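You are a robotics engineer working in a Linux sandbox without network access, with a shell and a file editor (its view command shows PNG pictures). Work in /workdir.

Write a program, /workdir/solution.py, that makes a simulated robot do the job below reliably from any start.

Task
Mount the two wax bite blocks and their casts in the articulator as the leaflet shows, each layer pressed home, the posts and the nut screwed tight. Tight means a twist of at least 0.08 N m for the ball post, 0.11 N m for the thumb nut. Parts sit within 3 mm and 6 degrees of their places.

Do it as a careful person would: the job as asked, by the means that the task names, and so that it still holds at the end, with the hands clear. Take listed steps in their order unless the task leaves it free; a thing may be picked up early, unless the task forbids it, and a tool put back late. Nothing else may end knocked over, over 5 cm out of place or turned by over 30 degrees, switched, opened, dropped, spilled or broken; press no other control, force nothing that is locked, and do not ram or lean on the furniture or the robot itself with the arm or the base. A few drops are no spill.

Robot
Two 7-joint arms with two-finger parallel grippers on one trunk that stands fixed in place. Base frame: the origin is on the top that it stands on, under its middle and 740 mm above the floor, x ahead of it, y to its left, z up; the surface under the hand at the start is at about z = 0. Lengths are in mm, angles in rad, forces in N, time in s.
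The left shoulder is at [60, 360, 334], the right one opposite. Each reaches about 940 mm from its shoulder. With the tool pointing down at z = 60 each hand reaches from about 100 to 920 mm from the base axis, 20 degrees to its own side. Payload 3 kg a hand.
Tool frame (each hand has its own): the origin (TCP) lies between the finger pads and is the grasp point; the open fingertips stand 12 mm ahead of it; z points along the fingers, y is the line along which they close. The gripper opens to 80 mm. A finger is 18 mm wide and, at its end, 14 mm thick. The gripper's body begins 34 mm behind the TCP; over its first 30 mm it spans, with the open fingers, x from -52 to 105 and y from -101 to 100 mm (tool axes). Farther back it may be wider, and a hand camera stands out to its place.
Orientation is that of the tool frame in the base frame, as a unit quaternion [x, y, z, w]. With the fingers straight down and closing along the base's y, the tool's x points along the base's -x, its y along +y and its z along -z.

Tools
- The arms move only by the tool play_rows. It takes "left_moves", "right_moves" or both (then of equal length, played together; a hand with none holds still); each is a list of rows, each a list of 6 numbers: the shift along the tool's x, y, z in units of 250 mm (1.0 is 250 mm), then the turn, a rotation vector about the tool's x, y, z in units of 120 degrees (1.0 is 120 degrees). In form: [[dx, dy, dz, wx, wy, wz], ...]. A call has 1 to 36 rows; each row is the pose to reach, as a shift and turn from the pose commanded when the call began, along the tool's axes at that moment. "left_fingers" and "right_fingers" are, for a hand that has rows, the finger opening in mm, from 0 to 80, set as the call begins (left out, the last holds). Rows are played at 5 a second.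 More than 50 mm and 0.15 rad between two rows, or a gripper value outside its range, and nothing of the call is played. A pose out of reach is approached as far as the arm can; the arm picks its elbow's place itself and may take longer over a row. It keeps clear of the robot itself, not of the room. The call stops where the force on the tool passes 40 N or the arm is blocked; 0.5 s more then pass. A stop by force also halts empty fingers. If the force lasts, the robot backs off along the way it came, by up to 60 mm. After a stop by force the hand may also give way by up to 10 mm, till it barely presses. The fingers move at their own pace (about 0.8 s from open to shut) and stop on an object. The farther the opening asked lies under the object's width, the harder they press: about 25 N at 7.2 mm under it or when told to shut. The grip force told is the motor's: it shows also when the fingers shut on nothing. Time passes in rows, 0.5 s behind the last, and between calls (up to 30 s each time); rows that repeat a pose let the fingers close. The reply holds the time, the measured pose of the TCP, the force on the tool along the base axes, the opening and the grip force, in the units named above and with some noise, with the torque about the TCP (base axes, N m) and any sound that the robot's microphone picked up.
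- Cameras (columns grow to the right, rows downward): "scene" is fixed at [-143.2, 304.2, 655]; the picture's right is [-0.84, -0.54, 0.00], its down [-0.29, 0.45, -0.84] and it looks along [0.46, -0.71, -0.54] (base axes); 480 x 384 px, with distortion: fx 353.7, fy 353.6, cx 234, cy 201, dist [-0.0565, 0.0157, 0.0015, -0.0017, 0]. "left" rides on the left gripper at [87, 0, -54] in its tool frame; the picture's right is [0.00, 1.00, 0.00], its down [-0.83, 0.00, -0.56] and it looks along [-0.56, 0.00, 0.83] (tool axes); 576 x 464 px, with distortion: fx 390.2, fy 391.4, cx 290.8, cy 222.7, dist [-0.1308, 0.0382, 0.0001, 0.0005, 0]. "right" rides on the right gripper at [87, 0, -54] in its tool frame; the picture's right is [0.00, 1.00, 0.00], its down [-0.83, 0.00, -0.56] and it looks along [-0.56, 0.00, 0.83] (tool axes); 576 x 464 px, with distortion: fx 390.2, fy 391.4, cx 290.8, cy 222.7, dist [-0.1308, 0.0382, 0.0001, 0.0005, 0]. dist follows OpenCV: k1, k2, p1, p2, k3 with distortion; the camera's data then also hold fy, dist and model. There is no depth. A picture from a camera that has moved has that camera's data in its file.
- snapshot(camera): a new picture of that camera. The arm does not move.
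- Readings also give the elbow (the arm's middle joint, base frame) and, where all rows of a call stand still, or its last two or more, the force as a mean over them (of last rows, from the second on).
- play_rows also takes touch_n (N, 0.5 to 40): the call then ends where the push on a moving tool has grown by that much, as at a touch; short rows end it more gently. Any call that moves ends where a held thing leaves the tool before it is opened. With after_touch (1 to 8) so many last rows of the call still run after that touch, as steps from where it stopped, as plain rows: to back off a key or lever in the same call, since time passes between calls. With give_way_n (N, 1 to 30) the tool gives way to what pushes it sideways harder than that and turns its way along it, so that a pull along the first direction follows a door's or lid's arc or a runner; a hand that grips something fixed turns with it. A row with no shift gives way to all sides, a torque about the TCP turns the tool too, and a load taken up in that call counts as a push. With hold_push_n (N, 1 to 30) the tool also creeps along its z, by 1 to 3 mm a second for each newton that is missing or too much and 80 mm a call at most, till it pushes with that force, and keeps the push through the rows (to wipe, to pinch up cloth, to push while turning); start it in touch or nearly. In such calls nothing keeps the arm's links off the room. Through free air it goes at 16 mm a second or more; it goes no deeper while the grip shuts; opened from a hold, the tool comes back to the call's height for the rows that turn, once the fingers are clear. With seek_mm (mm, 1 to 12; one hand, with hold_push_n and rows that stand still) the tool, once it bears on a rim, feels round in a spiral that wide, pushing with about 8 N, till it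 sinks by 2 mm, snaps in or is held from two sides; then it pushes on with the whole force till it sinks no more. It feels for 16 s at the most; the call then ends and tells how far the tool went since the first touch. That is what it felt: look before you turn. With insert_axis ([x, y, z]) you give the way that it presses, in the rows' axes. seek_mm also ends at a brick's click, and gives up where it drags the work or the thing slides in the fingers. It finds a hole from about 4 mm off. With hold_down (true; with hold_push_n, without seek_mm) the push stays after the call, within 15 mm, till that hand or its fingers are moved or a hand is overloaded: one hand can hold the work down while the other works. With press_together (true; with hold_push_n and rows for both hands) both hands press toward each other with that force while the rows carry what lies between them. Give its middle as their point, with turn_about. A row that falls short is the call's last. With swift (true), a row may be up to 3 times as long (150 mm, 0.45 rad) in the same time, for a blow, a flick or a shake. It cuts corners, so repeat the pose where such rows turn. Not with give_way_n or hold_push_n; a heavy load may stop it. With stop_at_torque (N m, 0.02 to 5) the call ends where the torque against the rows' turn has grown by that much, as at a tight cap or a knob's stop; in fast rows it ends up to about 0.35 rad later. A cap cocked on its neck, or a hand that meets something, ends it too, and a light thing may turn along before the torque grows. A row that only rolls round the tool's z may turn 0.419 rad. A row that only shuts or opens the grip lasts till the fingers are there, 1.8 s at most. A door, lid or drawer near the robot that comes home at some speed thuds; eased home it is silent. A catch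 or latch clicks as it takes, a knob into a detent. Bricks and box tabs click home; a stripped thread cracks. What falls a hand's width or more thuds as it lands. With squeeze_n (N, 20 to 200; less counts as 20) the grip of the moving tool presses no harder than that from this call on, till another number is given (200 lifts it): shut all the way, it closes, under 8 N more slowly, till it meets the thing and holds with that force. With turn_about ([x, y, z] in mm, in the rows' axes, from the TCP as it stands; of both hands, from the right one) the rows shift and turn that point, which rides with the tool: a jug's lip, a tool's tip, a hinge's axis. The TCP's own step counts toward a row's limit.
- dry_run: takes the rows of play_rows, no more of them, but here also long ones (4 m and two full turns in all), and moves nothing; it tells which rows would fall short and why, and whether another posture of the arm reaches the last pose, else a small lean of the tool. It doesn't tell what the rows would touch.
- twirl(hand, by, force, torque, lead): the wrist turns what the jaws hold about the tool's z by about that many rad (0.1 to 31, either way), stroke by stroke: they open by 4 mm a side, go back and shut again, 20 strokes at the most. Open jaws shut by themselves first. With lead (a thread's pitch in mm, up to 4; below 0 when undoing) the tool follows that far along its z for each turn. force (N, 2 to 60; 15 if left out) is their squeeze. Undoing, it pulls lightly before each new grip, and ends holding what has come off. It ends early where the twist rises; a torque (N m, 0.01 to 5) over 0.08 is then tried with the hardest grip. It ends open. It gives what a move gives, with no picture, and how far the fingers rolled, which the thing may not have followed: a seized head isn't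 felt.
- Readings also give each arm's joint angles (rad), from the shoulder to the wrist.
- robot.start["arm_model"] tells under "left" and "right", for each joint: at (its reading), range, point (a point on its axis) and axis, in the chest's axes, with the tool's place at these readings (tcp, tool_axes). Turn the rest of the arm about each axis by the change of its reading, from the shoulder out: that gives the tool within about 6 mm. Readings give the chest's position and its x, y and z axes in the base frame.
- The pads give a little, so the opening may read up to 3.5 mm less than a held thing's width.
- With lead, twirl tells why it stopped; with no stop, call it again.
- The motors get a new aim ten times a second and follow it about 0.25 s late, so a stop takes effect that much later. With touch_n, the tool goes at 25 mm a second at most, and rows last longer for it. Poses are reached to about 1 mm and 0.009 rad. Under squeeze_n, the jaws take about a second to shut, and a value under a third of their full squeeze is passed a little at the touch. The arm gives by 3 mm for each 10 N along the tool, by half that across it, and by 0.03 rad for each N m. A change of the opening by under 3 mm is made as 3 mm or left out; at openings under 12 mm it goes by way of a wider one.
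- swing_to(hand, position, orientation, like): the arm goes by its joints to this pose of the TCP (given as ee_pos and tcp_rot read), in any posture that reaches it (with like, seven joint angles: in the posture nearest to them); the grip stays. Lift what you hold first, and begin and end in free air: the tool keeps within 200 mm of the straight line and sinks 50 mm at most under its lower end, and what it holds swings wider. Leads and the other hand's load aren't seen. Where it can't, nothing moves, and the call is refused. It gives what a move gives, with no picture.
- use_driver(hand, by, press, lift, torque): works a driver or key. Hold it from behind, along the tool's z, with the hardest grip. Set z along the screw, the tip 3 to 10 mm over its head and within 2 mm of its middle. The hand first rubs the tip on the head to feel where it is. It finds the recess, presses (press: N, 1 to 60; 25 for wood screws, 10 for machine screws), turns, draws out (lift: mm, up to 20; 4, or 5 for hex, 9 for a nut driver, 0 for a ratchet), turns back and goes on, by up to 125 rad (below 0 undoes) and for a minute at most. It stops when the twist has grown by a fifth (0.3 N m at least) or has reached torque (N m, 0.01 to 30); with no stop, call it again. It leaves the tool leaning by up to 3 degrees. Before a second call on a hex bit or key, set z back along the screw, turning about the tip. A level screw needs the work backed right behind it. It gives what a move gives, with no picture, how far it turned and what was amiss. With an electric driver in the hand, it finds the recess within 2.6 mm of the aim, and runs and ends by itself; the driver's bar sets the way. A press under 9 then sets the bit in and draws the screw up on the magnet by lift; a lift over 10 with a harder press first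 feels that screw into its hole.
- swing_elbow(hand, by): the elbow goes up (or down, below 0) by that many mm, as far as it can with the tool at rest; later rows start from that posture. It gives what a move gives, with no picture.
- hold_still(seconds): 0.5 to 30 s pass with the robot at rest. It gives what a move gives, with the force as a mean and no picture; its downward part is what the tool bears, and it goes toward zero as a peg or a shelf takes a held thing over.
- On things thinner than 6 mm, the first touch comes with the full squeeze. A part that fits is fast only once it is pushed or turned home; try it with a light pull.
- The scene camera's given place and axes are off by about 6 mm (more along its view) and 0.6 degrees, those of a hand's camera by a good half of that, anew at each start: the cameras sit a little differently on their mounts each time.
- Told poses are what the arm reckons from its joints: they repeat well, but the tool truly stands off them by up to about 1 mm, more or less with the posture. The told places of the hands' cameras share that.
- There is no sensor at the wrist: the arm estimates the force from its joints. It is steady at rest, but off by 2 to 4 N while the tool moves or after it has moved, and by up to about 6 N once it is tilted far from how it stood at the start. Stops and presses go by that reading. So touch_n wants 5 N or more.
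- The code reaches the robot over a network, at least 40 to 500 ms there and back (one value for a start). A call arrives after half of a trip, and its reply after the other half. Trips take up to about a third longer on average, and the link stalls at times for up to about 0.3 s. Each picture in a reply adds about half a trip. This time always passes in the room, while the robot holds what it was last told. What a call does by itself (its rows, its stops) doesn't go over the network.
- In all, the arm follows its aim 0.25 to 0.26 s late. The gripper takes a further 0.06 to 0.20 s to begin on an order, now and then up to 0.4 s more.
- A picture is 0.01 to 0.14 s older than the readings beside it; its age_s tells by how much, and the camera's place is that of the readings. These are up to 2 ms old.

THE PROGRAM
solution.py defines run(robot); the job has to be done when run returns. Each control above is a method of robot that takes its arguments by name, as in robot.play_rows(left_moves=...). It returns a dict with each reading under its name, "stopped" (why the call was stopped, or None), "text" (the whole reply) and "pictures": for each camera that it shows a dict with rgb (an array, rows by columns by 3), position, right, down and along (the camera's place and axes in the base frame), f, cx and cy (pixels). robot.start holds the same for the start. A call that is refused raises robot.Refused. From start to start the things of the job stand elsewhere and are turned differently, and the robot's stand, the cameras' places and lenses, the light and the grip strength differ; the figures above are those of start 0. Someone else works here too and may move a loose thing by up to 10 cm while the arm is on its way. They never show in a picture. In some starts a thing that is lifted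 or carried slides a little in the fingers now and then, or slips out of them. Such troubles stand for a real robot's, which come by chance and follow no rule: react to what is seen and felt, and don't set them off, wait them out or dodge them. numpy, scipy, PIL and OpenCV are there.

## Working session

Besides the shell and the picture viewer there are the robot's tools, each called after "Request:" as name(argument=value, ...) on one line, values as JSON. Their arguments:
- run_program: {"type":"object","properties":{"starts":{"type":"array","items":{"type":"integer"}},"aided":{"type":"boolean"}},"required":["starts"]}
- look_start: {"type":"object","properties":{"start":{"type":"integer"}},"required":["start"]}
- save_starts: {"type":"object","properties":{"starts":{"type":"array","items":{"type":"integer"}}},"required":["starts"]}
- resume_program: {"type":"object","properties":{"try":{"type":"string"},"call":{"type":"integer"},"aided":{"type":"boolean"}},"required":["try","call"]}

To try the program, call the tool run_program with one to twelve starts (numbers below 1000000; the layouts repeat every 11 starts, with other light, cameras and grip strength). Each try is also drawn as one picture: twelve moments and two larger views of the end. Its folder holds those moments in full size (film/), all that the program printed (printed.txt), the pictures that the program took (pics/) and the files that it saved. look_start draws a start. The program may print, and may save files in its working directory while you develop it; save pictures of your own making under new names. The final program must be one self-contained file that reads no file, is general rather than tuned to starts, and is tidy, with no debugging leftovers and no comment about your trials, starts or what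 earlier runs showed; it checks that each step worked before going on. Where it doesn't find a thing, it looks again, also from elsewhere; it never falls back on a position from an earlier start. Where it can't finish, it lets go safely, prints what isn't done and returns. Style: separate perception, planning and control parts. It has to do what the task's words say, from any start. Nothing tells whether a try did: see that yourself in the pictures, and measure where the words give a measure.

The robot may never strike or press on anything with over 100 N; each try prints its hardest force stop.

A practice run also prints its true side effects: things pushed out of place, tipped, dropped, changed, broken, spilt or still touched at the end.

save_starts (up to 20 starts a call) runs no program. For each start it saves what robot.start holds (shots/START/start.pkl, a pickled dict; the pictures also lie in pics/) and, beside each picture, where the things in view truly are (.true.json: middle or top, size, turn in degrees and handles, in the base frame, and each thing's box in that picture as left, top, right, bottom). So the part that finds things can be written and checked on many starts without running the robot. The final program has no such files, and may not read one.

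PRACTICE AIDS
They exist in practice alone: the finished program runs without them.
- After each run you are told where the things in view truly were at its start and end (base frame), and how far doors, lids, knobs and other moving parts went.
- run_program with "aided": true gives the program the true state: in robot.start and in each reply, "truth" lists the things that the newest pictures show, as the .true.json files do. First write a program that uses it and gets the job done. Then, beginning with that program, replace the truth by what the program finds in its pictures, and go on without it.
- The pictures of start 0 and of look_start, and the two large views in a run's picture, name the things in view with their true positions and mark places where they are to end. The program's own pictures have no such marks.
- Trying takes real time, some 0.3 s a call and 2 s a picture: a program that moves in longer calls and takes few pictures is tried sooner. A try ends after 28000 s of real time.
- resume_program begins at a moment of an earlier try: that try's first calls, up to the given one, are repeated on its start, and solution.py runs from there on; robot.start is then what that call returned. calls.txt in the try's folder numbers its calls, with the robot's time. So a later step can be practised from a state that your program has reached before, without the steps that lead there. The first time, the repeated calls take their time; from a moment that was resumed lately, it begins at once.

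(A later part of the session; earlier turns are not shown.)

```bash
cd /workdir; cat src/35_survey.py; cat dev/rig.py
```

```text
# ----------------------------------------------------------------------------------------------
# Perception, part 3: what stands where
# ----------------------------------------------------------------------------------------------

TRUNK = np.c_[np.linspace((-30, 0, 0), (-90, 0, 500), 12), np.full(12, 65)]
LEAFLET_LEAN, LEAFLET_HEIGHT = 30.0, 270.0


def best_fit(fits):
    return max(fits, key=lambda fit: fit.support)


def camera_correction(views):
    """How a hand camera truly sits on its mount, told from where the finger pads show in pictures from one pose."""
    tool, camera = views[0].tool, views[0].camera
    scenes = [(view, finger_mesh(view.opening, (FINGER_PAD,)), []) for view in views]
    offsets = itertools.product((-5, 0, 5), (-9, -3, 3, 9), (-10, 0, 10))
    guesses = [camera @ shift(*offset) @ inverse(camera) @ tool for offset in offsets]
    fit = best_fit(fit_edges(scenes, guess, (2, 2, 4, 0.05, 0.05, 0.05), frame=camera) for guess in guesses)
    fit = fit_edges(scenes, fit.pose, (3, 3, 5, 0.25, 0.25, 0.3), frame=camera, search=False)
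    return replace(fit, pose=inverse(CAMERA_MOUNT) @ inverse(fit.pose) @ camera)


def fit_widening(scenes, guess, doubt, frame=None):
    """Fit near the guess, and farther from it if that finds clearly more edges."""
    near, far = (fit_edges(scenes, guess, np.multiply(doubt, scale), frame) for scale in (1, 3))
    if far.support > near.support + 0.05:
        return best_fit([near, fit_edges(scenes, far.pose, doubt, frame)])
    return near


def measure_held(view, part, in_hand):
    """The pose of a held part in the tool frame."""
    doubt = {"post": (1, 1, 1, 2, 1, 0), "incisal pin": (1, 1, 0.5, 2, 0.1, 0)}.get(part.kind, (2, 1, 1, 2.5, 2, 2))
    scenes, guess = [(view, part.mesh, [own_fingers(view)])], view.tool @ in_hand
    fit = fit_widening(scenes, guess, doubt, view.tool)
    for slide in (4, 8, 12, 16, 20, 24) if fit.support < 0.7 else ():
        slid = fit_edges(scenes, above(guess, -slide), np.add(doubt, (0, 0, 1, 0, 1, 0)), view.tool)
        fit = slid if slid.support > fit.support + 0.08 else fit
    if fit.support < 0.33:
        raise Setback(f"the {part.name} does not sit in the fingers as it was taken")
    return inverse(view.tool) @ fit.pose


def measure_tip(view, in_hand):
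    """The held pin can swing about the line between the pads; how far it has, only its tip on a plain ground tells."""
    line = outline(view, PIN.mesh, view.tool @ in_hand, spacing=1.0)
    points, normals = (values[line.points[:, 2] < 5.1] for values in (line.points, line.normals))
    normals = normals * np.sign(((view.project(apply(view.tool @ in_hand, points))
                                  - view.project(apply(view.tool @ in_hand, (0, 0, 8)))) * normals).sum(1, keepdims=True))

    def merit(pose):
        profiles = edge_profiles(view, view.project(apply(view.tool @ pose, points)), normals, 7)
        return profiles[:, 7].mean() - profiles[:, 11:].max(1).mean() / 2

    return max((turn("y", swing) @ in_hand for swing in np.arange(-5, 5, 0.1)), key=merit)


def standing_doubt(part, reach):
    """How far a part that stands on the bench or in the rack may be off a guess."""
    lean = 2.5 if part is PIN else 0.1
    return reach, reach, 0.5, lean, lean, 0 if part.round else 1.5 * reach


def union_mesh(parts):
    return Mesh(*[apply(part.seat, loft) for part in parts for loft in part.mesh.lofts])


def room_map(free, balls):
    """For each cell of the grid, how far it is to a cell that is not free or lies under a ball."""
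    free = free.astype(np.uint8)
    for row, column, radius in np.rint(np.c_[balls[:, :2] - GRID[0, 0], balls[:, 3] + 1] / CELL).astype(int).tolist():
        cv2.circle(free, (column, row), radius, 0, -1)
    return cv2.distanceTransform(free, cv2.DIST_L2, 5) * CELL


def in_map(cells, points):
    index = np.clip(np.rint((points - GRID[0, 0]) / CELL).astype(int), 0, np.subtract(cells.shape, 1))
    return cells[index[..., 0], index[..., 1]]


class Bench:
    """The poses of the parts, balls (x, y, z, radius) that fill everything else, and the cells of bare mat."""

    def __init__(self, pedestals):
        self.pedestals = pedestals
        self.things, self.fixtures, self.bare = {}, TRUNK, np.zeros(GRID.shape[:2], bool)

    # From above

    def survey(self, overview, mounted):
        """Find the articulator with its mounted parts, the loose parts, and what else is in the way."""
        built, loose = [BASE, *mounted], [part for part in LEAFLET if part not in mounted]
        base = self.find_stand(overview, BASE, union_mesh(built))
        found = {part: base @ part.seat for part in built}
        if any(part.kind in RACK_HOLES for part in loose):
            found[RACK] = self.find_stand(overview, RACK, RACK.mesh)
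        hiders = [(part.mesh, pose) for part, pose in found.items()]
        finds = [(match + overview_fit.support, part, overview_fit.pose) for part in loose
                 for match, guess in self.guesses(overview, part, found)
                 for overview_fit in [overview.fit(part.mesh, guess, standing_doubt(part, 3), hiders)]]
        for merit, part, pose in sorted(finds, key=lambda find: -find[0]):
            if merit > 1.22 and part not in found and all(distance(pose, found.get(other, NOWHERE)) > 15 for other in loose):
                found[part] = self.by_keys(overview, part, pose)
        missing = [part.name for part in loose if part not in found]
        if missing:
            raise NotFound(f"not found: the {' and the '.join(missing)}")
        self.things.update(found)
        self.map_room(overview.mat([(part.mesh, pose) for part, pose in self.things.items()]))

    def find_stand(self, overview, part, mesh):
        guesses = [pose for _, pose in overview.guesses(part.kind)] + ([self.things[part]] if part in self.things else [])
        fit = best_fit([Fit(NOWHERE), *(overview.fit(mesh, guess, standing_doubt(part, 3)) for guess in guesses)])
        if fit.support < 0.5:
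            raise NotFound(f"not found: the {part.name}")
        return fit.pose

    def guesses(self, overview, part, found):
        """The (match, pose) pairs that are worth a fit: by hue and shape or in the rack, and where it was left."""
        if part.kind in RACK_HOLES:
            guesses = [(0.65, hole) for hole in rack_holes(part, found)]
        else:
            guesses = overview.guesses(part.kind)
        if part in self.things and on_articulator(part, self.things):
            guesses.append((0.75, found[BASE] @ inverse(self.things[BASE]) @ self.things[part]))
        return guesses

    @staticmethod
    def by_keys(overview, part, pose):
        """A plate looks the same when turned half round, but for its keys."""
        if part.kind not in KEY_MARKS:
            return pose
        ways = [overview.fit(part.mesh, pose @ turn("z", yaw), standing_doubt(part, 3)).pose for yaw in (0, 180)]
        return max(ways, key=lambda way: overview.fit(KEY_MARKS[part.kind], way, (0.7, 0.7, 0.3, 0.1, 0.1, 2)).support)

    def map_room(self, mat):
        """The leaflet leans back from the far end of the mat. Other things are taken to be low near the articulator
        and tall away from it."""
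        base, (x, y) = self.things[BASE][:2, 3], GRID.transpose(2, 0, 1)
        self.bare = mat > 0.5
        foot = np.median((x * self.bare).max(0)[np.abs(y[0] - base[1]) < 180])
        along, z = (side.ravel() for side in np.meshgrid(np.arange(-700, 700, 15), np.arange(0, LEAFLET_HEIGHT, 12)))
        leaflet = np.c_[foot + 11 + z * np.tan(np.radians(LEAFLET_LEAN)), along, z, np.full(len(z), 10)]
        taken = cv2.morphologyEx((mat < 0.5).astype(np.uint8), cv2.MORPH_OPEN, disc(2))
        cells = GRID[::6, ::6][taken[::6, ::6] > 0]
        cells = cells[(cells[:, 0] < foot - 10) & (cdist(cells, self.pedestals[:, :2]).min(1) > 100)]
        heights = np.clip(1.5 * (np.linalg.norm(cells - base, axis=1) - 350), 30, 240)
        tops = np.c_[cells, heights - 9, np.full(len(cells), 9)]
        self.fixtures = joined([TRUNK, leaflet, tops, tops[heights > 100] * (1, 1, 0.55, 1)])

    def free_spots(self, part, *layouts):
        """Poses on the mat in which the part has most room in all of these layouts, the best first."""
        balls = joined([self.pedestals, self.fixtures, *(placed_balls(other.mesh, pose) for things in layouts
                                                         for other, pose in without(things, part).items())])
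        balls = balls[balls[:, 2] < 200]
        to_any, to_tall = room_map(self.bare, balls), room_map(np.ones_like(self.bare), balls[balls[:, 2] + balls[:, 3] > 55])
        spots = GRID[::5, ::5][to_any[::5, ::5] > 10]
        spots, found = spots[np.linalg.norm(spots - self.things[BASE][:2, 3], axis=1) < 400], []
        for yaw in (0,) if part.round else yaw_of(self.things[part]) + np.arange(0, 360, 45):
            room = in_map(to_any, spots[:, None] + placed_balls(part.mesh, turn("z", yaw))[:, :2]).min(1)
            merit = np.where(room > 8, np.minimum(room, 30) + np.minimum(in_map(to_tall, spots), 125) / 2, 0)
            for rank in range(8):
                if merit.max(initial=0) > 0:
                    spot = spots[merit.argmax()]
                    found.append((rank, -merit.max(), shift(*spot) @ turn("z", yaw)))
                    merit[np.linalg.norm(spots - spot, axis=1) < 45] = 0
        return [pose for *_, pose in sorted(found, key=lambda item: item[:2])]

    # From close by

    def hiders(self, view, *parts):
        """The bodies that may hide these parts."""
        return [own_fingers(view), *((other.mesh, pose) for other, pose in self.things.items()
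                                     if other not in parts and distance(pose, self.things[parts[0]]) < 220)]

    def locate(self, view, part, doubt=None, pivot=0.0):
        """Measure a part near where it is taken to be; its lean is in doubt about a point so far up its axis."""
        guess = self.things[part]
        fit = fit_widening([(view, part.mesh, self.hiders(view, part))], guess, doubt or standing_doubt(part, 2.5),
                           guess @ shift(z=pivot))
        if fit.support < 0.4:
            raise Setback(f"the {part.name} is not where it was")
        self.things[part] = fit.pose
        return fit.pose

    def locate_standing(self, view, part):
        """Measure a part that is to be taken; the foot of one in the rack is where its hole is."""
        if rack_hole_at(part, self.things[part], self.things) is None:
            return self.locate(view, part)
        self.locate(view, RACK)
        self.things[part] = min(rack_holes(part, self.things), key=functools.partial(distance, self.things[part]))
        return self.locate(view, part, (0.3, 0.3, 0.05, 3, 3, 0) if part is PIN else standing_doubt(part, 1.0), 15)

    def locate_articulator(self, view, part):
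        """Measure the base together with what has been mounted on it before this part."""
        scene = (view, union_mesh(before(part)), self.hiders(view, *before(part)))
        fit = fit_edges([scene], at_height(level(self.things[BASE]), 0.2), (2, 2, 0.7, 0.05, 0.05, 1))
        if fit.support < 0.36:
            raise Setback("the articulator is not where it was")
        self.things.update({other: level(fit.pose) @ other.seat for other in before(part)})

    def locate_group(self, view, parts, guess, doubt, pivot):
        """Where the base would stand if these parts sat exactly on their seats, judged at the height of the pivot."""
        fit = fit_edges([(view, union_mesh(parts), self.hiders(view, *parts))], guess, doubt, above(guess, pivot))
        if fit.support < 0.36:
            raise Setback("the articulator is not where it was")
        return above(level(fit.pose @ shift(z=pivot)), -pivot)

    def locate_stack(self, view):
        """Measure the firm parts of the articulator and, apart from them, the upper layers, which can turn on the wax."""
        built = {part: inverse(self.things[BASE]) @ pose for part, pose in self.things.items()
                 if part is not RACK and on_articulator(part, self.things)}
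        self.locate_articulator(view, TOP_PLATE)
        base = self.locate_group(view, [part for part in FIRM if part in built], self.things[BASE], (1.5, 1.5, 0.7, 0.3, 0.3, 0.5), 140)
        self.things.update({part: base @ pose for part, pose in built.items()})
        upper = self.locate_group(view, UPPER, base, (1.5, 1.5, 0.7, 0.5, 0.5, 3), 110)
        self.things.update({part: upper @ part.seat for part in UPPER})
        return self.things[TOP_PLATE]

    def inspect(self, view, part):
        """Measure a part that has been put on the articulator, and the articulator in the same picture."""
        self.locate_articulator(view, part)
        if part is PIN:
            return self.locate(view, PIN, (1, 1, 1, 1.5, 1.5, 0), PIN.lead_in - 8)
        return self.locate(view, part, (1, 1, 2, 1, 1, 0 if part.round else 2))
"""Development harness: traces the job into trace.txt, logs pictures and fits, prints a short summary."""
import sys,time,pickle,os,re,traceback,glob,shutil; sys.path.insert(0,'/workdir/dev')
import core
from lib2 import *
np.set_printoptions(precision=1,suppress=True,linewidth=220)
LOG=[]; R=None; OUT=open('trace.txt','w',buffering=1); J=None
def say(*a): print(f'[{R.n} {R.now:.0f}s]',*a,file=OUT)
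def fmt(h): return f'{h.side[0]} w{h.grip.width:.0f}{"a" if h.grip.aside else ""} y{h.yaw:.0f} t{h.tilt} r{h.roll:.0f}' if h else '-'
def show(x):
    if isinstance(x,Part): return x.name
    if isinstance(x,Hold): return fmt(x)
    if isinstance(x,Arm): return x.side
    if isinstance(x,Move): return f'<{x.part.name} {x.cost:.1f} {fmt(x.take)} > {fmt(x.put)} @{show(x.goal)}>'
    if isinstance(x,np.ndarray): return str(np.r_[x[:3,3],yaw_of(x),lean_of(x)]) if x.shape==(4,4) else str(x)
    if isinstance(x,(tuple,list)): return '('+', '.join(map(show,x))+')'
    if isinstance(x,float): return f'{x:.2f}'
    if isinstance(x,(View,dict,Overview)) or callable(x): return '.'
    return str(x)[:60]
def trace(cls,*names,after=False):
    for n in names:
        def wrap_(f,n=n):
            def g(self,*a,**k):
                if not after: say(n,*map(show,a))
                o=f(self,*a,**k)
                if after and o is not None: say(n,*map(show,a),'->',show(o))
                return o
            return g
        if hasattr(cls,n): setattr(cls,n,wrap_(getattr(cls,n)))
def watch_fit(name):
    f0=getattr(core,name)
    def fit(scenes,pose,doubt,frame=None,**k):
        f=f0(scenes,pose,doubt,frame,**k); who=sys._getframe(1).f_code.co_name; fr=pose if frame is None else frame
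        if who in('<genexpr>','fit','fit_widening'): return f
        say(f'     fit {who} s={f.support:.2f} n={f.count} d={xyzr(inverse(fr)@f.pose@inverse(pose)@fr)}')
        if LOG: LOG[-1]['fits'].append((who,scenes[0][1].lofts,pose,f.pose,f.support,[(m.lofts,p) for m,p in scenes[0][2][:2]]))
        return f
    setattr(core,name,fit)
watch_fit('fit_edges'); watch_fit('fit_widening')
class Rig(Spy):
    def __init__(s,r,n=0): super().__init__(r); s.n=n; s.now=0
    def __getattr__(s,name):
        f=getattr(s.r,name)
        def g(**k):
            s.n+=1
            try: o=f(**k)
            except s.Refused as e: say(f'   ! refused {name}:',e); raise
            s.take(o); s.last=o; s.now=o.get('time') or s.now
            if name=='dry_run' and 'fall short' in o['text']: say('   ! dry',o['text'][:300])
            e=extra(o['text']) if name not in('snapshot','dry_run') else ' '.join(name+' '+h for h in re.findall('heard:.*',o['text']))
            if e.strip() and not(name=='twirl' and 'stopped' not in e and 'heard' not in e): say('   !',e[:200])
            return o
        return g
_look=Arm.look
def look(a):
    v=_look(a); LOG.append(dict(pic=R.last['pictures'][a.side],cor=a.correction,w=a.opening,truth=R.last.get('truth'),side=a.side,n=R.n,fits=[])); return v
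Arm.look=look
_press=Arm.press
def press_(a,limit,floor,*r,**k):
    F0=a.force; g=a.glide; rows=[]
    def glide(*x,**y):
        o=g(*x,**y); rows.append(f'{a.pose[2,3]-floor:.1f}:{(a.force-F0)[2]:.0f}({np.linalg.norm((a.force-F0)[:2]):.0f})'); return o
    a.glide=glide
    try: o=_press(a,limit,floor,*r,**k)
    finally: del a.glide
    say('   press over floor',' '.join(rows)); return o
Arm.press=press_
_grasp=Arm.grasp
def grasp(a,sq): _grasp(a,sq); say(f'   grasp w={a.opening} f={R.last[a.side+"_grasp_force"]}')
Arm.grasp=grasp
_init=Setback.__init__
def init(s,*a): _init(s,*a); say('SETBACK',*a)
Setback.__init__=init
def truth_line(parts):
    if 'base' not in R.T: return ''
    B=inverse(tpose(R.T['base'])); o=[]
    for p in parts:
        ts=[t for t in (R.__dict__.get('posts',[]) if p.kind=='post' else [R.T.get(p.kind)]) if t]
        if not ts: continue
        d,t=min(((inverse(p.seat)@B@tpose(dict(t,yaw=t.get('yaw',0))),t) for t in ts),key=lambda x:np.linalg.norm(x[0][:3,3]))
        o.append(f"{p.kind[:3]+p.kind.split()[-1][0]} {d[0,3]:.0f},{d[1,3]:.0f},{d[2,3]:.0f}"+('' if p.round else f' y{yaw_of(d):.0f}')+(f" t{t.get('tilt')}" if t.get('tilt') else ''))
    return ' | '.join(o)
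_mount=Job.mount
def mount(j,part):
    say('=====',part.name); _mount(j,part); say('TRUE',truth_line([*j.mounted,part]),'loose',j.loose_fits(part))
    pickle.dump(dict(n=R.n,things={k.name:v for k,v in j.things.items()},fix=j.bench.fixtures,bare=j.bench.bare,arms={k:(a.correction,a.mat) for k,a in j.arms.items()},sounds=j.sounds,off=j.loose_fits(part)),open(f'state{len(j.mounted)+1}.pkl','wb'))
Job.mount=mount
trace(Hands,'take','set_down','survey','come_clear'); trace(Job,'put_on','tighten','press_home','straighten')
trace(Planner,'towards_mounting','towards_room','turning','mounted_hold',after=True); trace(Job,'lower',after=True)
_inspect=Bench.inspect
def inspect(b,view,part):
    o=_inspect(b,view,part); say('inspect',part.name,show(off_seat(part,b.things))); return o
Bench.inspect=inspect
def begin(robot,n=0):
    global R,J
    R=Rig(robot,n); J=Job(R); return J
def restore(j,run,done):
    s=pickle.load(open(f'/workdir/runs/{run}/state{done}.pkl','rb')); R.n=s['n']
    j.things.update({p:s['things'][p.name] for p in(BASE,RACK,*LEAFLET)}); j.bench.fixtures,j.bench.bare=s['fix'],s['bare']; j.mounted+=LEAFLET[:done]; j.sounds+=s['sounds']; j.loose_before=s['off']
    for k,a in j.arms.items(): a.correction,a.mat=s['arms'][k]
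def finish():
    pickle.dump(LOG,open('log.pkl','wb')); print(f'{R.now:.0f}s',J.sounds.count('snap'),'snaps',J.sounds.count('pop'),'pops',J.sounds.count('thud'),'thuds',truth_line(LEAFLET))
def run(robot):
    j=begin(robot)
    try: j.run()
    except Exception: traceback.print_exc(file=OUT); print(traceback.format_exc()[-400:])
    finally: finish()
_stack=Bench.locate_stack
def stack(b,view):
    o=_stack(b,view); say('stack',show(off_seat(TOP_PLATE,b.things)),'TRUE',truth_line(LEAFLET[2:6]+(TOP_ARM,))); return o
Bench.locate_stack=stack
def resume(robot,run,done,extra=lambda j:None):
    j=begin(robot); restore(j,run,done); extra(j)
    try:
        for part in LEAFLET[done:]:
            j.persist(j.mount,part); j.mounted.append(part); j.loose_before=j.loose_fits(part)
    except Exception: traceback.print_exc(file=OUT); print(traceback.format_exc()[-400:])
    finally: finish()
```

```bash
cd /workdir; sed -n '/===== first ball post/,$p' runs/073_start60/trace.txt | cut -c1-260 | head -70
```

```text
[216 381s] ===== first ball post
[216 381s] towards_mounting first ball post . -> <first ball post 0.4 l w18 y50 t10 r0 > l w18 y30 t10 r0 @[ 372.8 -197.8   13.2  -88.7    0. ]>
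[216 381s] take first ball post l w18 y50 t10 r0
[222 399s]      fit locate s=0.89 n=297 d=[-0.3 -1.5 -0.9  0.   0.1 -0.1]
[222 399s]      fit locate s=0.60 n=121 d=[-0.   0.  -0.1  0.1  0.   0. ]
[225 407s]    grasp w=16.8 f=44.6
[230 419s] put_on l w18 y30 t10 r0
[231 419s]      fit measure_held s=0.64 n=164 d=[ 1.  -0.1 -0.9 -0.1 -0.5  0. ]
[231 419s]      fit measure_held s=0.64 n=164 d=[ 1.6 -0.2 -4.8 -0.1 -0.4  0. ]
[231 419s]      fit measure_held s=0.44 n=176 d=[ 1.7 -0.1 -1.9 -0.1 -2.4 -0. ]
[231 419s]      fit measure_held s=0.42 n=185 d=[ 1.2 -0.4  0.7 -0.4 -3.9 -0. ]
[231 419s]      fit measure_held s=0.41 n=189 d=[-0.7  0.2  3.7  0.3 -1.1  0. ]
[231 419s]      fit measure_held s=0.43 n=189 d=[-0.9  0.1  0.2  0.2 -0.7 -0. ]
[231 419s]      fit measure_held s=0.43 n=185 d=[-0.2 -0.  -1.4  0.  -1.4 -0. ]
[233 422s]      fit measure_held s=0.55 n=161 d=[ 0.1 -0.  -0.1 -0.  -0.  -0. ]
[233 422s]      fit measure_held s=0.55 n=162 d=[ 0.6 -0.  -3.9  0.   0.1  0. ]
[233 422s]      fit measure_held s=0.36 n=179 d=[ 0.7 -0.1 -0.9  0.  -1.9 -0. ]
[233 422s]      fit measure_held s=0.34 n=192 d=[-0.2  0.5 -0.2  0.7 -2.5 -0. ]
[233 422s]      fit measure_held s=0.33 n=194 d=[-0.5  0.7 -3.5  0.9 -2.  -0. ]
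[233 422s]      fit measure_held s=0.32 n=196 d=[-1.1 -1.1  1.  -1.   1.6  0. ]
[233 422s]      fit measure_held s=0.35 n=187 d=[ 0.2  0.1 -1.3  0.3 -2.5 -0. ]
[233 422s]      fit locate_articulator s=0.79 n=562 d=[ 0.6  0.3 -0.7 -0.2  0.1  0.2]
[239 431s]    press over floor 14.1:2(1) 14.1:4(0) 14.1:5(1)
[240 432s] lower [ 373.8 -198.9  103.8  -56.5  169.6] -> 11.09
[242 434s]      fit measure_held s=0.59 n=164 d=[-0.   0.   0.  -0.  -0.2  0. ]
[242 434s]      fit measure_held s=0.59 n=162 d=[ 0.6 -0.  -3.8 -0.1 -0.1  0. ]
[242 434s]      fit measure_held s=0.42 n=181 d=[ 0.7 -0.1 -0.9 -0.  -2.2 -0. ]
[242 434s]      fit measure_held s=0.38 n=193 d=[ 0.4  0.9 -0.5  0.9 -3.  -0. ]
[242 434s]      fit measure_held s=0.37 n=188 d=[-0.1 -0.2  3.6  0.  -2.6 -0. ]
[242 434s]      fit measure_held s=0.36 n=192 d=[-1.2 -0.2  0.8 -0.1 -0.3  0. ]
[242 434s]      fit measure_held s=0.40 n=185 d=[ 1.6 -0.1 -2.3  0.4 -5.1 -0. ]
[244 436s]      fit measure_held s=0.57 n=164 d=[ 0. -0. -0. -0. -0.  0.]
[244 436s]      fit measure_held s=0.58 n=160 d=[ 0.7 -0.1 -3.9 -0.   0.   0. ]
[244 436s]      fit measure_held s=0.36 n=177 d=[ 0.5 -0.1 -0.8 -0.  -1.9 -0. ]
[244 436s]      fit measure_held s=0.36 n=192 d=[ 0.1  0.9 -0.2  0.9 -2.7 -0. ]
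[244 436s]      fit measure_held s=0.36 n=183 d=[ 0.6  0.3  3.   0.6 -4.7  0. ]
[244 436s]      fit measure_held s=0.33 n=192 d=[-0.3  0.   0.4  0.1 -1.3 -0. ]
[244 436s]      fit measure_held s=0.38 n=185 d=[ 1.3  0.1 -2.   0.5 -4.8 -0. ]
[244 436s]      fit locate_articulator s=0.79 n=553 d=[-0.1 -0.2 -0.5 -0.2  0.1 -0. ]
[249 444s]    press over floor 13.8:3(0) 13.8:6(1)
[250 445s] lower [ 373.6 -198.9  104.   -56.   169.4] -> 10.80
[252 447s]      fit measure_held s=0.55 n=165 d=[-0.  0.  0.  0.  0. -0.]
[252 447s]      fit measure_held s=0.55 n=163 d=[ 0.5 -0.  -3.8  0.   0.1  0. ]
[252 447s]      fit measure_held s=0.37 n=178 d=[ 0.   0.2 -1.   0.3 -1.5 -0. ]
[252 447s]      fit measure_held s=0.33 n=194 d=[ 0.2  1.1 -1.2  1.1 -2.3 -0. ]
[252 447s]      fit measure_held s=0.36 n=187 d=[ 0.3  0.2  3.1  0.6 -4.5 -0. ]
[252 447s]      fit measure_held s=0.34 n=184 d=[ 1.   0.3 -0.6  0.7 -4.4 -0. ]
[252 447s]      fit measure_held s=0.33 n=186 d=[-0.2 -0.1 -1.1  0.1 -1.3  0. ]
[254 449s]      fit measure_held s=0.56 n=165 d=[ 0.1 -0.  -0.1 -0.  -0.1 -0. ]
[254 449s]      fit measure_held s=0.56 n=164 d=[ 0.7 -0.  -3.9  0.   0.  -0. ]
[254 449s]      fit measure_held s=0.37 n=179 d=[ 1.   0.  -1.2  0.1 -2.  -0. ]
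[254 449s]      fit measure_held s=0.41 n=190 d=[-2.6  1.7 -1.9  1.3 -0.8  0. ]
[254 449s]      fit measure_held s=0.34 n=188 d=[-0.3 -0.5 -0.7 -0.5 -0.2 -0. ]
[254 449s]      fit measure_held s=0.33 n=191 d=[-0.   0.   0.1  0.  -1.1  0. ]
[254 449s]      fit measure_held s=0.35 n=184 d=[ 0.1  0.5 -1.   0.8 -4.2 -0. ]
[254 449s]      fit locate_articulator s=0.79 n=546 d=[ 0.   0.1 -0.8 -0.2  0.1  0. ]
[259 457s]    press over floor 14.0:3(0) 14.0:6(0)
[260 458s] lower [ 373.7 -198.9  103.7  -56.3  169.4] -> 11.03
[261 460s] SETBACK the first ball post does not go down onto its seat
[261 460s] come_clear
[262 462s] set_down [ 264.2 -376.2    5.4   87.6    0. ] l w18 y50 t10 r0
[264 464s]    ! refused swing_to: it found no way there; nothing moved
[268 471s]    ! heard: thud | stopped in row 4 (left hand): the held thing left the tool; the commanded pose is now the measured one
[268 471s] SETBACK the left arm was stopped on its way
[272 485s] survey (white-topped plate, horseshoe cast, horseshoe bite block, palate bite block, keyed cast, blue-topped plate)
[286 507s] SETBACK not found: the second ball post
[300 535s] SETBACK not found: the second ball post
[314 562s] SETBACK not found: the second ball post
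```

```bash
cd /workdir; cat src/40_planning.py
```

```text
# ----------------------------------------------------------------------------------------------
# Planning: postures, clearance, routes and the choice of a grip
# ----------------------------------------------------------------------------------------------

TIGHT, ROOMY, HOVER = 3.0, 24.0, 50.0


class Chain:
    """Kinematics of one arm. The methods work on many postures at once."""

    SWIVELS = (0.0, 0.5, -0.5, 1.0, -1.0)

    def __init__(self, start, side):
        model = start["arm_model"][side]
        chest = pose_of(start["chest position"], np.array(start["chest axes"]).T)
        self.rest, self.limits = np.array(model["at"]), np.array(model["range"])
        self.points, self.axes = apply(chest, model["point"]), unit(np.array(model["axis"]) @ chest[:3, :3].T)
        self.tool = chest @ pose_of(model["tcp"], Rotation.from_matrix(np.array(model["tool_axes"]).T).as_matrix())
        self.shoulder = self.points[1]
        ahead = self.forward([0, 0, 0, 2, 0, 1.1, 0])[0][0, :3, 3] - self.shoulder
        self.facing = np.arctan2(ahead[1], ahead[0])

    def forward(self, joints):
        """Tool poses, and a point on and the direction of each joint's axis."""
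        change = np.atleast_2d(joints) - self.rest
        frame, points, axes = np.tile(np.eye(4), (len(change), 1, 1)), [], []
        for point, axis, angles in zip(self.points, self.axes, change.T):
            points.append(frame[:, :3, :3] @ point + frame[:, :3, 3])
            axes.append(frame[:, :3, :3] @ axis)
            link = np.tile(np.eye(4), (len(change), 1, 1))
            link[:, :3, :3] = Rotation.from_rotvec(np.outer(angles, axis)).as_matrix()
            link[:, :3, 3] = point - link[:, :3, :3] @ point
            frame = frame @ link
        return frame @ self.tool, np.stack(points, 1), np.stack(axes, 1)

    def solve(self, tools, joints):
        """Postures near the given ones, with the third joint kept, and the strain of each (infinite if unsolved)."""
        tools, joints = np.reshape(tools, (-1, 4, 4)), np.array(joints, float, ndmin=2)
        low, high = self.limits[:, 0] + 0.02, self.limits[:, 1] - 0.02
        for _ in range(22):
            reached, points, axes = self.forward(joints)
            twist = Rotation.from_matrix(tools[:, :3, :3] @ reached[:, :3, :3].transpose(0, 2, 1)).as_rotvec()
            error = np.c_[(tools - reached)[:, :3, 3] / 300, twist]
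            if np.abs(error).max() < 1e-4:
                break
            slopes = np.dstack([np.cross(axes, reached[:, None, :3, 3] - points) / 300, axes])
            slopes[:, 2] = 0
            normal = slopes.transpose(0, 2, 1) @ slopes + 1e-3 * np.eye(6)
            step = (slopes @ np.linalg.solve(normal, error[..., None]))[..., 0]
            joints = np.clip(joints + step / np.maximum(1, 2.5 * np.abs(step).max(1, keepdims=True)), low, high)
        return joints, np.where(np.abs(error).max(1) < 1e-3, self.strain(joints), np.inf)

    def strain(self, joints):
        """Cost of being near a joint's limit, near full stretch or twisted."""
        slack = np.minimum(joints - self.limits[:, 0], self.limits[:, 1] - joints)
        slack[:, 3] = np.minimum(slack[:, 3], (joints[:, 3] - 0.5) / 2)
        cramp = np.maximum(0, 1 - slack / (0.3, 0.3, 0.3, 0.2, 0.3, 0.3, 0.4))
        return 3 * (cramp ** 2).sum(1) + np.abs(joints[:, 2]) + 0.2 * np.abs(joints[:, 4])

    def postures(self, *stages):
        """For each tool pose of the first stage, the easiest posture from which the later stages are in reach."""
        stages = [np.repeat(np.reshape(stage, (-1, 4, 4)), len(self.SWIVELS), 0) for stage in stages]
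        tools = stages[0]
        wrists = tools[:, :3, 3] - 200 * tools[:, :3, 2] - self.shoulder
        joints = np.tile([0, 0, 0, 2.2, 0, 0.95, 0], (len(tools), 1))
        joints[:, 2] = np.tile(self.SWIVELS, len(tools) // len(self.SWIVELS))
        joints[:, 0] = (np.arctan2(wrists[:, 1], wrists[:, 0]) - self.facing) * np.sign(self.axes[0, 2]) - joints[:, 2]
        guess, _, axes = self.forward(joints)
        roll = np.arctan2((np.cross(guess[:, :3, 1], tools[:, :3, 1]) * axes[:, 6]).sum(1),
                          (guess[:, :3, 1] * tools[:, :3, 1]).sum(1))
        middle = self.limits[6].mean()
        joints[:, 6] = middle + np.radians(wrap(np.degrees(roll - middle)))
        joints, strain = self.solve(tools, joints)
        later = joints.copy()
        for stage in stages[1:]:
            fit = np.isfinite(strain)
            if fit.any():
                later[fit], more = self.solve(stage[fit], later[fit])
                strain[fit] = np.maximum(strain[fit], more)
        strain = strain.reshape(-1, len(self.SWIVELS))
        best = strain.argmin(1) + np.arange(len(strain)) * len(self.SWIVELS)
        return joints[best], strain.min(1)

    def column(self):
        """Balls (x, y, z, radius) that fill the room which the robot keeps free round this arm's pedestal."""
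        return np.c_[np.linspace(self.shoulder * (1, 1, 0), self.shoulder, 12), np.full(12, 101)]

    def links(self, joints):
        """Balls that fill the shoulder and upper arm, and balls that fill the forearm and, last, the wrist."""
        tool, (_, shoulder, bend, elbow, _, wrist, hand), axes = (item[0] for item in self.forward(joints))
        upper = np.vstack([np.linspace(shoulder - 60 * axes[1], shoulder + 60 * axes[1], 3), np.linspace(shoulder, bend, 6)])
        lower = np.vstack([np.linspace(elbow, wrist, 7), wrist + 65 * axes[5], hand - 85 * tool[:3, 2], hand - 125 * tool[:3, 2]])
        return np.c_[upper, np.full(len(upper), 60)], np.c_[lower, np.full(len(lower), 50)]

    def bulk(self, joints):
        """Balls that fill the whole arm with its hand, and a margin."""
        hand = apply(self.forward(joints)[0][0], [(0, -70, -70), (0, 70, -70), (70, 0, -70), (0, 0, -25)])
        return joined([*self.links(joints), np.c_[hand, np.full(len(hand), 50)]]) + (0, 0, 0, 20)


def box_gap(boxes, pose, balls):
    """Smallest distance, up to ROOMY, between (low, high) boxes in a frame and (x, y, z, radius) balls."""
    local, reach = apply(inverse(pose), balls[:, :3]), balls[:, 3:] + ROOMY
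    near = ((local > boxes[:, 0].min(0) - reach) & (local < boxes[:, 1].max(0) + reach)).all(1)
    beyond = np.maximum(boxes[:, 0] - local[near, None], local[near, None] - boxes[:, 1])
    gaps = np.linalg.norm(np.maximum(beyond, 0), axis=2) + np.minimum(beyond.max(2), 0)
    return float((gaps - balls[near, 3:]).min(initial=ROOMY))


def ball_gap(first, second):
    return float((cdist(first[:, :3], second[:, :3]) - first[:, 3:] - second[:, 3]).min(initial=np.inf))


def lowest(boxes, pose):
    return float((boxes * pose[2, :3]).min(1).sum(1).min() + pose[2, 3])


def crowding(gap):
    return np.where(gap > TIGHT, 5 * np.maximum(0, 1 - gap / ROOMY) ** 2, np.inf)


class Space:
    """What one arm has to keep clear of. Friends are things whose place is well known and that the fingers may touch."""

    def __init__(self, chain, partner, partner_joints, fixtures, things, friends=()):
        self.chain = chain
        balls = {part: placed_balls(part.mesh, pose) for part, pose in things.items()}
        self.friends = joined(balls[part] for part in balls if part in friends)
        self.strangers = joined([fixtures, *(balls[part] for part in balls if part not in friends)])
        self.room = joined([self.friends, self.strangers])
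        self.columns = joined([chain.column(), partner.column()])
        self.body = joined([self.columns, partner.bulk(partner_joints)])
        self.tall = joined([self.room[self.room[:, 2] + self.room[:, 3] > 50], partner.bulk(partner_joints)])

    def body_gap(self, tool):
        return min(box_gap(PALM_BOXES, tool, self.body), box_gap(CAMERA_BOXES, tool, self.body) + 9)

    def hand_gap(self, tool, opening):
        known = min(lowest(HAND_BOXES, tool), box_gap(HAND_BOXES, tool, self.friends), self.body_gap(tool))
        return min(max(known, 2 * known - TIGHT), box_gap(HAND_BOXES, tool, self.strangers),
                   2 * box_gap(finger_boxes(opening), tool, self.strangers))

    def arm_gap(self, joints):
        upper, lower = self.chain.links(joints)
        return min(ball_gap(np.vstack([upper, lower]), self.tall), ball_gap(lower[-4:], self.columns), lower[:, 2].min() - 50)

    def carry_gap(self, tool, opening, load):
        """The room round hand and load; load is None or (mesh, its pose in the tool)."""
        shapes = [(gripper_boxes(opening), tool)]
        if load:
            shapes.append((np.array([(load[0].points.min(0), load[0].points.max(0))]), tool @ load[1]))
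        return min(min(lowest(*shape), box_gap(*shape, self.room), box_gap(*shape, self.body)) for shape in shapes)

    def way_gap(self, joints, opening, load):
        return min(self.arm_gap(joints) + 4, self.carry_gap(self.chain.forward(joints)[0][0], opening, load))

    def stances(self, tools, opening, rise):
        """Cost (infinite if impossible) of working at each tool pose, and the posture so much above it."""
        tools, gaps = np.reshape(tools, (-1, 4, 4)), []
        for tool in tools:
            gap = self.hand_gap(tool, opening)
            for z in np.linspace(rise, 0, 2 + int(rise / 40), endpoint=False) if gap > TIGHT else ():
                gap = min(gap, self.hand_gap(shift(z=z) @ tool, opening))
            gaps.append(gap)
        gaps, costs, joints = np.array(gaps), np.full(len(tools), np.inf), np.zeros((len(tools), 7))
        clear = gaps > TIGHT
        if clear.any():
            joints[clear], costs[clear] = self.chain.postures(*(shift(z=z) @ tools[clear] for z in (rise, rise / 2, 0)))
            reached = np.flatnonzero(np.isfinite(costs))
            for index, low in zip(reached, self.chain.solve(tools[reached], joints[reached])[0] if len(reached) else ()):
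                gaps[index] = min(gaps[index], self.arm_gap(joints[index]), self.arm_gap(low))
        return costs + crowding(gaps), joints

    def way_up(self, joints, height, aside, opening, load):
        """A posture with room round the tool, at this height or above and about so far aside, that is reached in a
        straight line; or None."""
        tool = self.chain.forward(joints)[0][0]
        least = min(self.way_gap(joints, opening, load) - 2, 10)
        top = shift(*aside) @ (at_height(tool, height) if tool[2, 3] < height - 10 else tool)
        offsets = [(0, 0), *(reach * spin((0, 0, np.radians(yaw)))[:2, 0] for reach in (25, 60, 120) for yaw in range(0, 360, 45))]
        offsets.sort(key=lambda offset: np.hypot(*offset) / 12 - self.carry_gap(shift(*offset) @ top, opening, load))
        for offset in offsets:
            end = shift(*offset) @ top
            tools = [between(tool, end, share) for share in np.linspace(0, 1, int(distance(tool, end) / 15) + 2)[1:]]
            found, strain = self.chain.solve(tools, np.tile(joints, (len(tools), 1)))
            if np.isfinite(strain).all() and all(self.way_gap(posture, opening, load) > least for posture in found):
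                return found[-1]
        return None

    def route(self, start, goal, opening, load=None):
        """Two postures: rise from the start to the first, swing to the second and sink to the goal. None if there is no way."""
        best, room = None, 12.0
        for aside, height in itertools.product(((0, 0), (60, 0), (0, 60), (0, -60)), (0, 110, 150, 200, 260, 330, 420)):
            ends = [self.way_up(joints, height, aside, opening, load) for joints in (start, goal)]
            if ends[0] is not None and ends[1] is not None:
                steps = np.linspace(*ends, int(np.abs(ends[1] - ends[0]).max() / 0.04) + 3)
                gap = min(self.way_gap(joints, opening, load) for joints in steps)
                if gap > room:
                    best, room = ends, gap
            if room > ROOMY - 3 or (best and height > 400):
                break
        return best


@dataclass(frozen=True)
class Hold:
    """One way for one hand to hold a part."""
    side: str
    grip: Grip
    yaw: float
    tilt: float
    roll: float = 0.0

    @property
    def pose(self):
        return self.grip.pose(self.yaw, self.tilt, self.roll)

    @property
    def cost(self):
        return self.grip.cost + abs(self.tilt) / 50 + abs(self.roll) / 5


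@dataclass
class Move:
    """Take a part in one hold and bring it to the goal in the other; they differ in yaw only for round parts."""
    part: Part
    cost: float = np.inf
    take: Hold = None
    put: Hold = None
    goal: np.ndarray = None


def cheapest(part, moves):
    return min(moves, key=lambda move: move.cost, default=Move(part))


class Planner:
    """Chooses holds, resting places and a place for the base. Things are given as {part: pose}."""

    TILTS = (0, -7, -14, -20, -26, 10, 18, 26, 33, 40, 47)
    EASY = 4.0

    def __init__(self, chains, bench):
        self.chains, self.bench, self.banned = chains, bench, set()
        self.parks = {side: chain.postures(shift(280, chain.shoulder[1], 700) @ DOWN)[0][0] for side, chain in chains.items()}

    def space(self, side, things, friends=()):
        """The space of one arm while the other is parked."""
        other = next(name for name in self.chains if name != side)
        return Space(self.chains[side], self.chains[other], self.parks[other], self.bench.fixtures, things, friends)

    @contextlib.contextmanager
    def trying(self, part, hold):
        """If the arm turns out to be blocked in this hold, neither it nor one much like it is chosen again."""
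        try:
            yield
        except Blocked:
            self.banned |= {(part, replace(hold, yaw=(hold.yaw + step) % 360)) for step in (-10, 0, 10)}
            raise

    def holds(self, part, grips, rolls=(0,)):
        holds = (Hold(side, grip, yaw % 360, tilt, roll) for side in self.chains for grip in grips for yaw in grip.turns
                 for tilt in self.TILTS for roll in rolls if not (grip.aside and abs(tilt) < 18))
        return [hold for hold in holds if (part, hold) not in self.banned]

    def rate(self, holds, pose, things, friends, rise):
        """Costs of those holds that are possible on a part at this pose."""
        costs, spaces = {}, {side: self.space(side, things, friends) for side in {hold.side for hold in holds}}
        for (side, grip), group in itertools.groupby(holds, lambda hold: (hold.side, hold.grip)):
            group = list(group)
            found = spaces[side].stances([pose @ hold.pose for hold in group], grip.opening, rise)[0]
            costs.update({hold: cost for hold, cost in zip(group, found) if np.isfinite(cost)})
        return costs

    def takes(self, part, things, holds=None):
        holds = holds or self.holds(part, part.grips, part.rolls)
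        friends = [part, *(before(part) if on_articulator(part, things) else ())]
        costs = self.rate(holds, things[part], things, friends, lift_height(part, things))
        return {hold: cost + hold.cost for hold, cost in costs.items()}

    def puts(self, part, things):
        """Costs of the holds with which the part can be brought to its seat."""
        holds = self.holds(part, [grip for grip in part.grips if not grip.rough])
        return self.rate(holds, seat_of(part, things), without(things, part), before(part), approach_height(part))

    def turning(self, part, things):
        """The easiest upright hold on a screw that stands on its stud, and the stroke for which there is room."""
        holds = [hold for hold in self.holds(part, part.grips) if not hold.tilt]
        costs = self.rate(holds, seat_of(part, things), without(things, part), before(part), HOVER)
        strokes = {(hold, stroke): 60 / stroke + max(costs.get(replace(hold, yaw=(hold.yaw - step) % 360), np.inf)
                                                     for step in range(0, stroke + 1, 10))
                   for hold in costs for stroke in (30, 60, 80)}
        if not np.isfinite(list(strokes.values())).any():
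            raise Setback(f"there is no room to turn the {part.name}")
        return min(strokes, key=strokes.get)

    def mounted_hold(self, part, things, grips):
        """The easiest hold with one of these grips on a part that sits on the articulator."""
        friends = [BASE, *(other for other in LEAFLET if on_articulator(other, things))]
        costs = self.rate(self.holds(part, grips), things[part], things, friends, HOVER)
        if not costs:
            raise Setback(f"there is no room to get at the {part.name}")
        return min(costs, key=lambda hold: costs[hold] + hold.cost)

    @staticmethod
    def pair(part, takes, puts, goal):
        """The cheapest move that these takes and puts allow."""
        def key(hold):
            return replace(hold, yaw=0) if part.round else hold
        best = {key(hold): hold for hold in sorted(puts, key=puts.get, reverse=True)}
        return cheapest(part, (Move(part, cost + puts[best[key(hold)]], hold, best[key(hold)], goal)
                               for hold, cost in takes.items() if key(hold) in best))

    def relay(self, part, things, later, fits=lambda spot: True):
        """A move to a fitting spot from where the part is easy to mount when the things stand as they will later."""
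        takes, puts, best = self.takes(part, things), self.puts(part, later), Move(part)
        if not takes or not puts or part.kind in RACK_HOLES:
            return best
        onwards = {hold: cost + hold.cost for hold, cost in puts.items()}
        firsts, seconds = varied(takes, 5 if part.round else 10), varied(onwards, 5 if part.round else 40)
        least = min(takes.values()) + min(onwards.values())
        if part.round:
            firsts, seconds = ([replace(hold, yaw=(hold.yaw + step) % 360) for hold in holds for step in range(0, 360, 60)]
                               for holds in (firsts, seconds))
        for tried, spot in enumerate(filter(fits, self.bench.free_spots(part, things, later))):
            move = self.pair(part, takes, self.rate(firsts, spot, {**things, part: spot}, [part], HOVER), spot)
            if move.cost < best.cost:
                onward = self.pair(part, self.takes(part, {**later, part: spot}, seconds), puts, spot)
                best = cheapest(part, [best, replace(move, cost=move.cost + onward.cost)])
            if best.cost < least + 0.5 + tried / 8:
                break
        return best

    def unblock(self, part, things, worth):
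        """A move that takes a loose neighbour out of the hand's way to the part, if all that costs less than worth."""
        loose = [other for other in LEAFLET[LEAFLET.index(part) + 1:] if other.kind not in RACK_HOLES]

        def clear(hold, other, pose):
            return box_gap(gripper_boxes(hold.grip.opening), things[part] @ hold.pose, placed_balls(other.mesh, pose)) > 12

        takes = self.takes(part, {thing: pose for thing, pose in things.items() if thing not in loose})
        ways = [(cost + 2 * len(blockers), hold, blockers) for hold, cost in takes.items()
                for blockers in [[other for other in loose if not clear(hold, other, things[other])]] if blockers]
        for cost, hold, blockers in sorted(ways, key=lambda way: way[0])[:5]:
            for other in blockers if cost < worth else ():
                move = self.relay(other, things, assembled(other, things), functools.partial(clear, hold, other))
                if move.cost < worth + self.EASY:
                    return move
        return Move(part)

    def set_free(self, part, things):
        """A move that takes away a later part which mounting this one would shut in."""
        after = {**things, part: seat_of(part, things)}
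        for other in LEAFLET[LEAFLET.index(part) + 1:]:
            if other.round or distance(things[other], things[BASE]) > 200:
                continue
            then = min(self.takes(other, after).values(), default=np.inf)
            if then > self.EASY - 1 and min(self.takes(other, things).values(), default=np.inf) < then - 1:
                move = self.relay(other, things, assembled(other, things))
                if move.take:
                    return move
        return Move(part)

    def towards_mounting(self, part, things):
        """The next move: of the part to its seat, or of any part to a spot where that makes things easier."""
        early = self.set_free(part, things)
        if early.take:
            return early
        takes = self.takes(part, things)
        move = self.pair(part, takes, self.puts(part, things), seat_of(part, things))
        if move.cost > self.EASY:
            clearing = self.unblock(part, things, min(takes.values(), default=np.inf) - 0.5)
            if clearing.take:
                return clearing
            detour = self.relay(part, things, things)
            move = detour if detour.cost + 1.0 < move.cost else move
        return move

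    def screwing_strain(self, bases):
        """For each pose of the base, how hard it is to hold its screws from straight above."""
        tools = np.array([[[base @ part.seat @ part.grips[0].pose(yaw, 0) for yaw in ALONG]
                           for part in LEAFLET if part.torque] for base in bases])
        strains = [chain.postures(above(tools, HOVER), tools)[1].reshape(tools.shape[:3]) for chain in self.chains.values()]
        return np.min(strains, (0, 3)).sum(1)

    def towards_room(self, things):
        """If the base stands too near an arm for screwing: a drag of it, or a move of what lies in the way of that."""
        base = things[BASE]
        if self.screwing_strain([base])[0] < 2:
            return Move(BASE)
        goals = [base @ shift(x, y) @ turn("z", yaw) for x in range(-30, 31, 10) for y in range(40, 141, 20) for yaw in (-10, 0, 10)]
        others = {part: placed_balls(part.mesh, pose) for part, pose in without(things, BASE).items()}
        fixtures, ways = self.bench.fixtures[np.linalg.norm(self.bench.fixtures[:, :3] - base[:3, 3], axis=1) < 330], []
        for goal, strain in zip(goals, self.screwing_strain(goals)):
            swept = joined(placed_balls(BASE.mesh, between(base, goal, share))[::3] for share in (0.25, 0.5, 0.75, 1))
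            if np.isfinite(strain) and ball_gap(swept, fixtures) > 50:
                gaps = {part: ball_gap(swept, balls) for part, balls in others.items()}
                tight = sum(2.0 if gap < 10 else float(crowding(gap)) for gap in gaps.values())
                ways.append((strain + tight + distance(base, goal) / 200, goal, [part for part in gaps if gaps[part] < 10]))
        for _, goal, blockers in sorted(ways, key=lambda way: way[0])[:8]:
            moved = {**things, BASE: goal}
            move = (self.relay(blockers[0], things, assembled(blockers[0], moved)) if blockers else
                    self.pair(BASE, self.takes(BASE, things), self.takes(BASE, moved), goal))
            if move.take:
                return move
        return Move(BASE)


def varied(costs, count):
    """The cheapest holds, one of each hand, grip, direction and kind of tilt."""
    best = {(hold.side, hold.grip, hold.yaw // 45, round(hold.tilt / 22)): hold for hold in sorted(costs, key=costs.get, reverse=True)}
    return sorted(best.values(), key=costs.get)[:count]


def approach_height(part):
    """From how high above its seat a part has to come straight down."""
    return part.lead_in + 30


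def lift_height(part, things):
    return approach_height(part) if on_articulator(part, things) else HOVER
```

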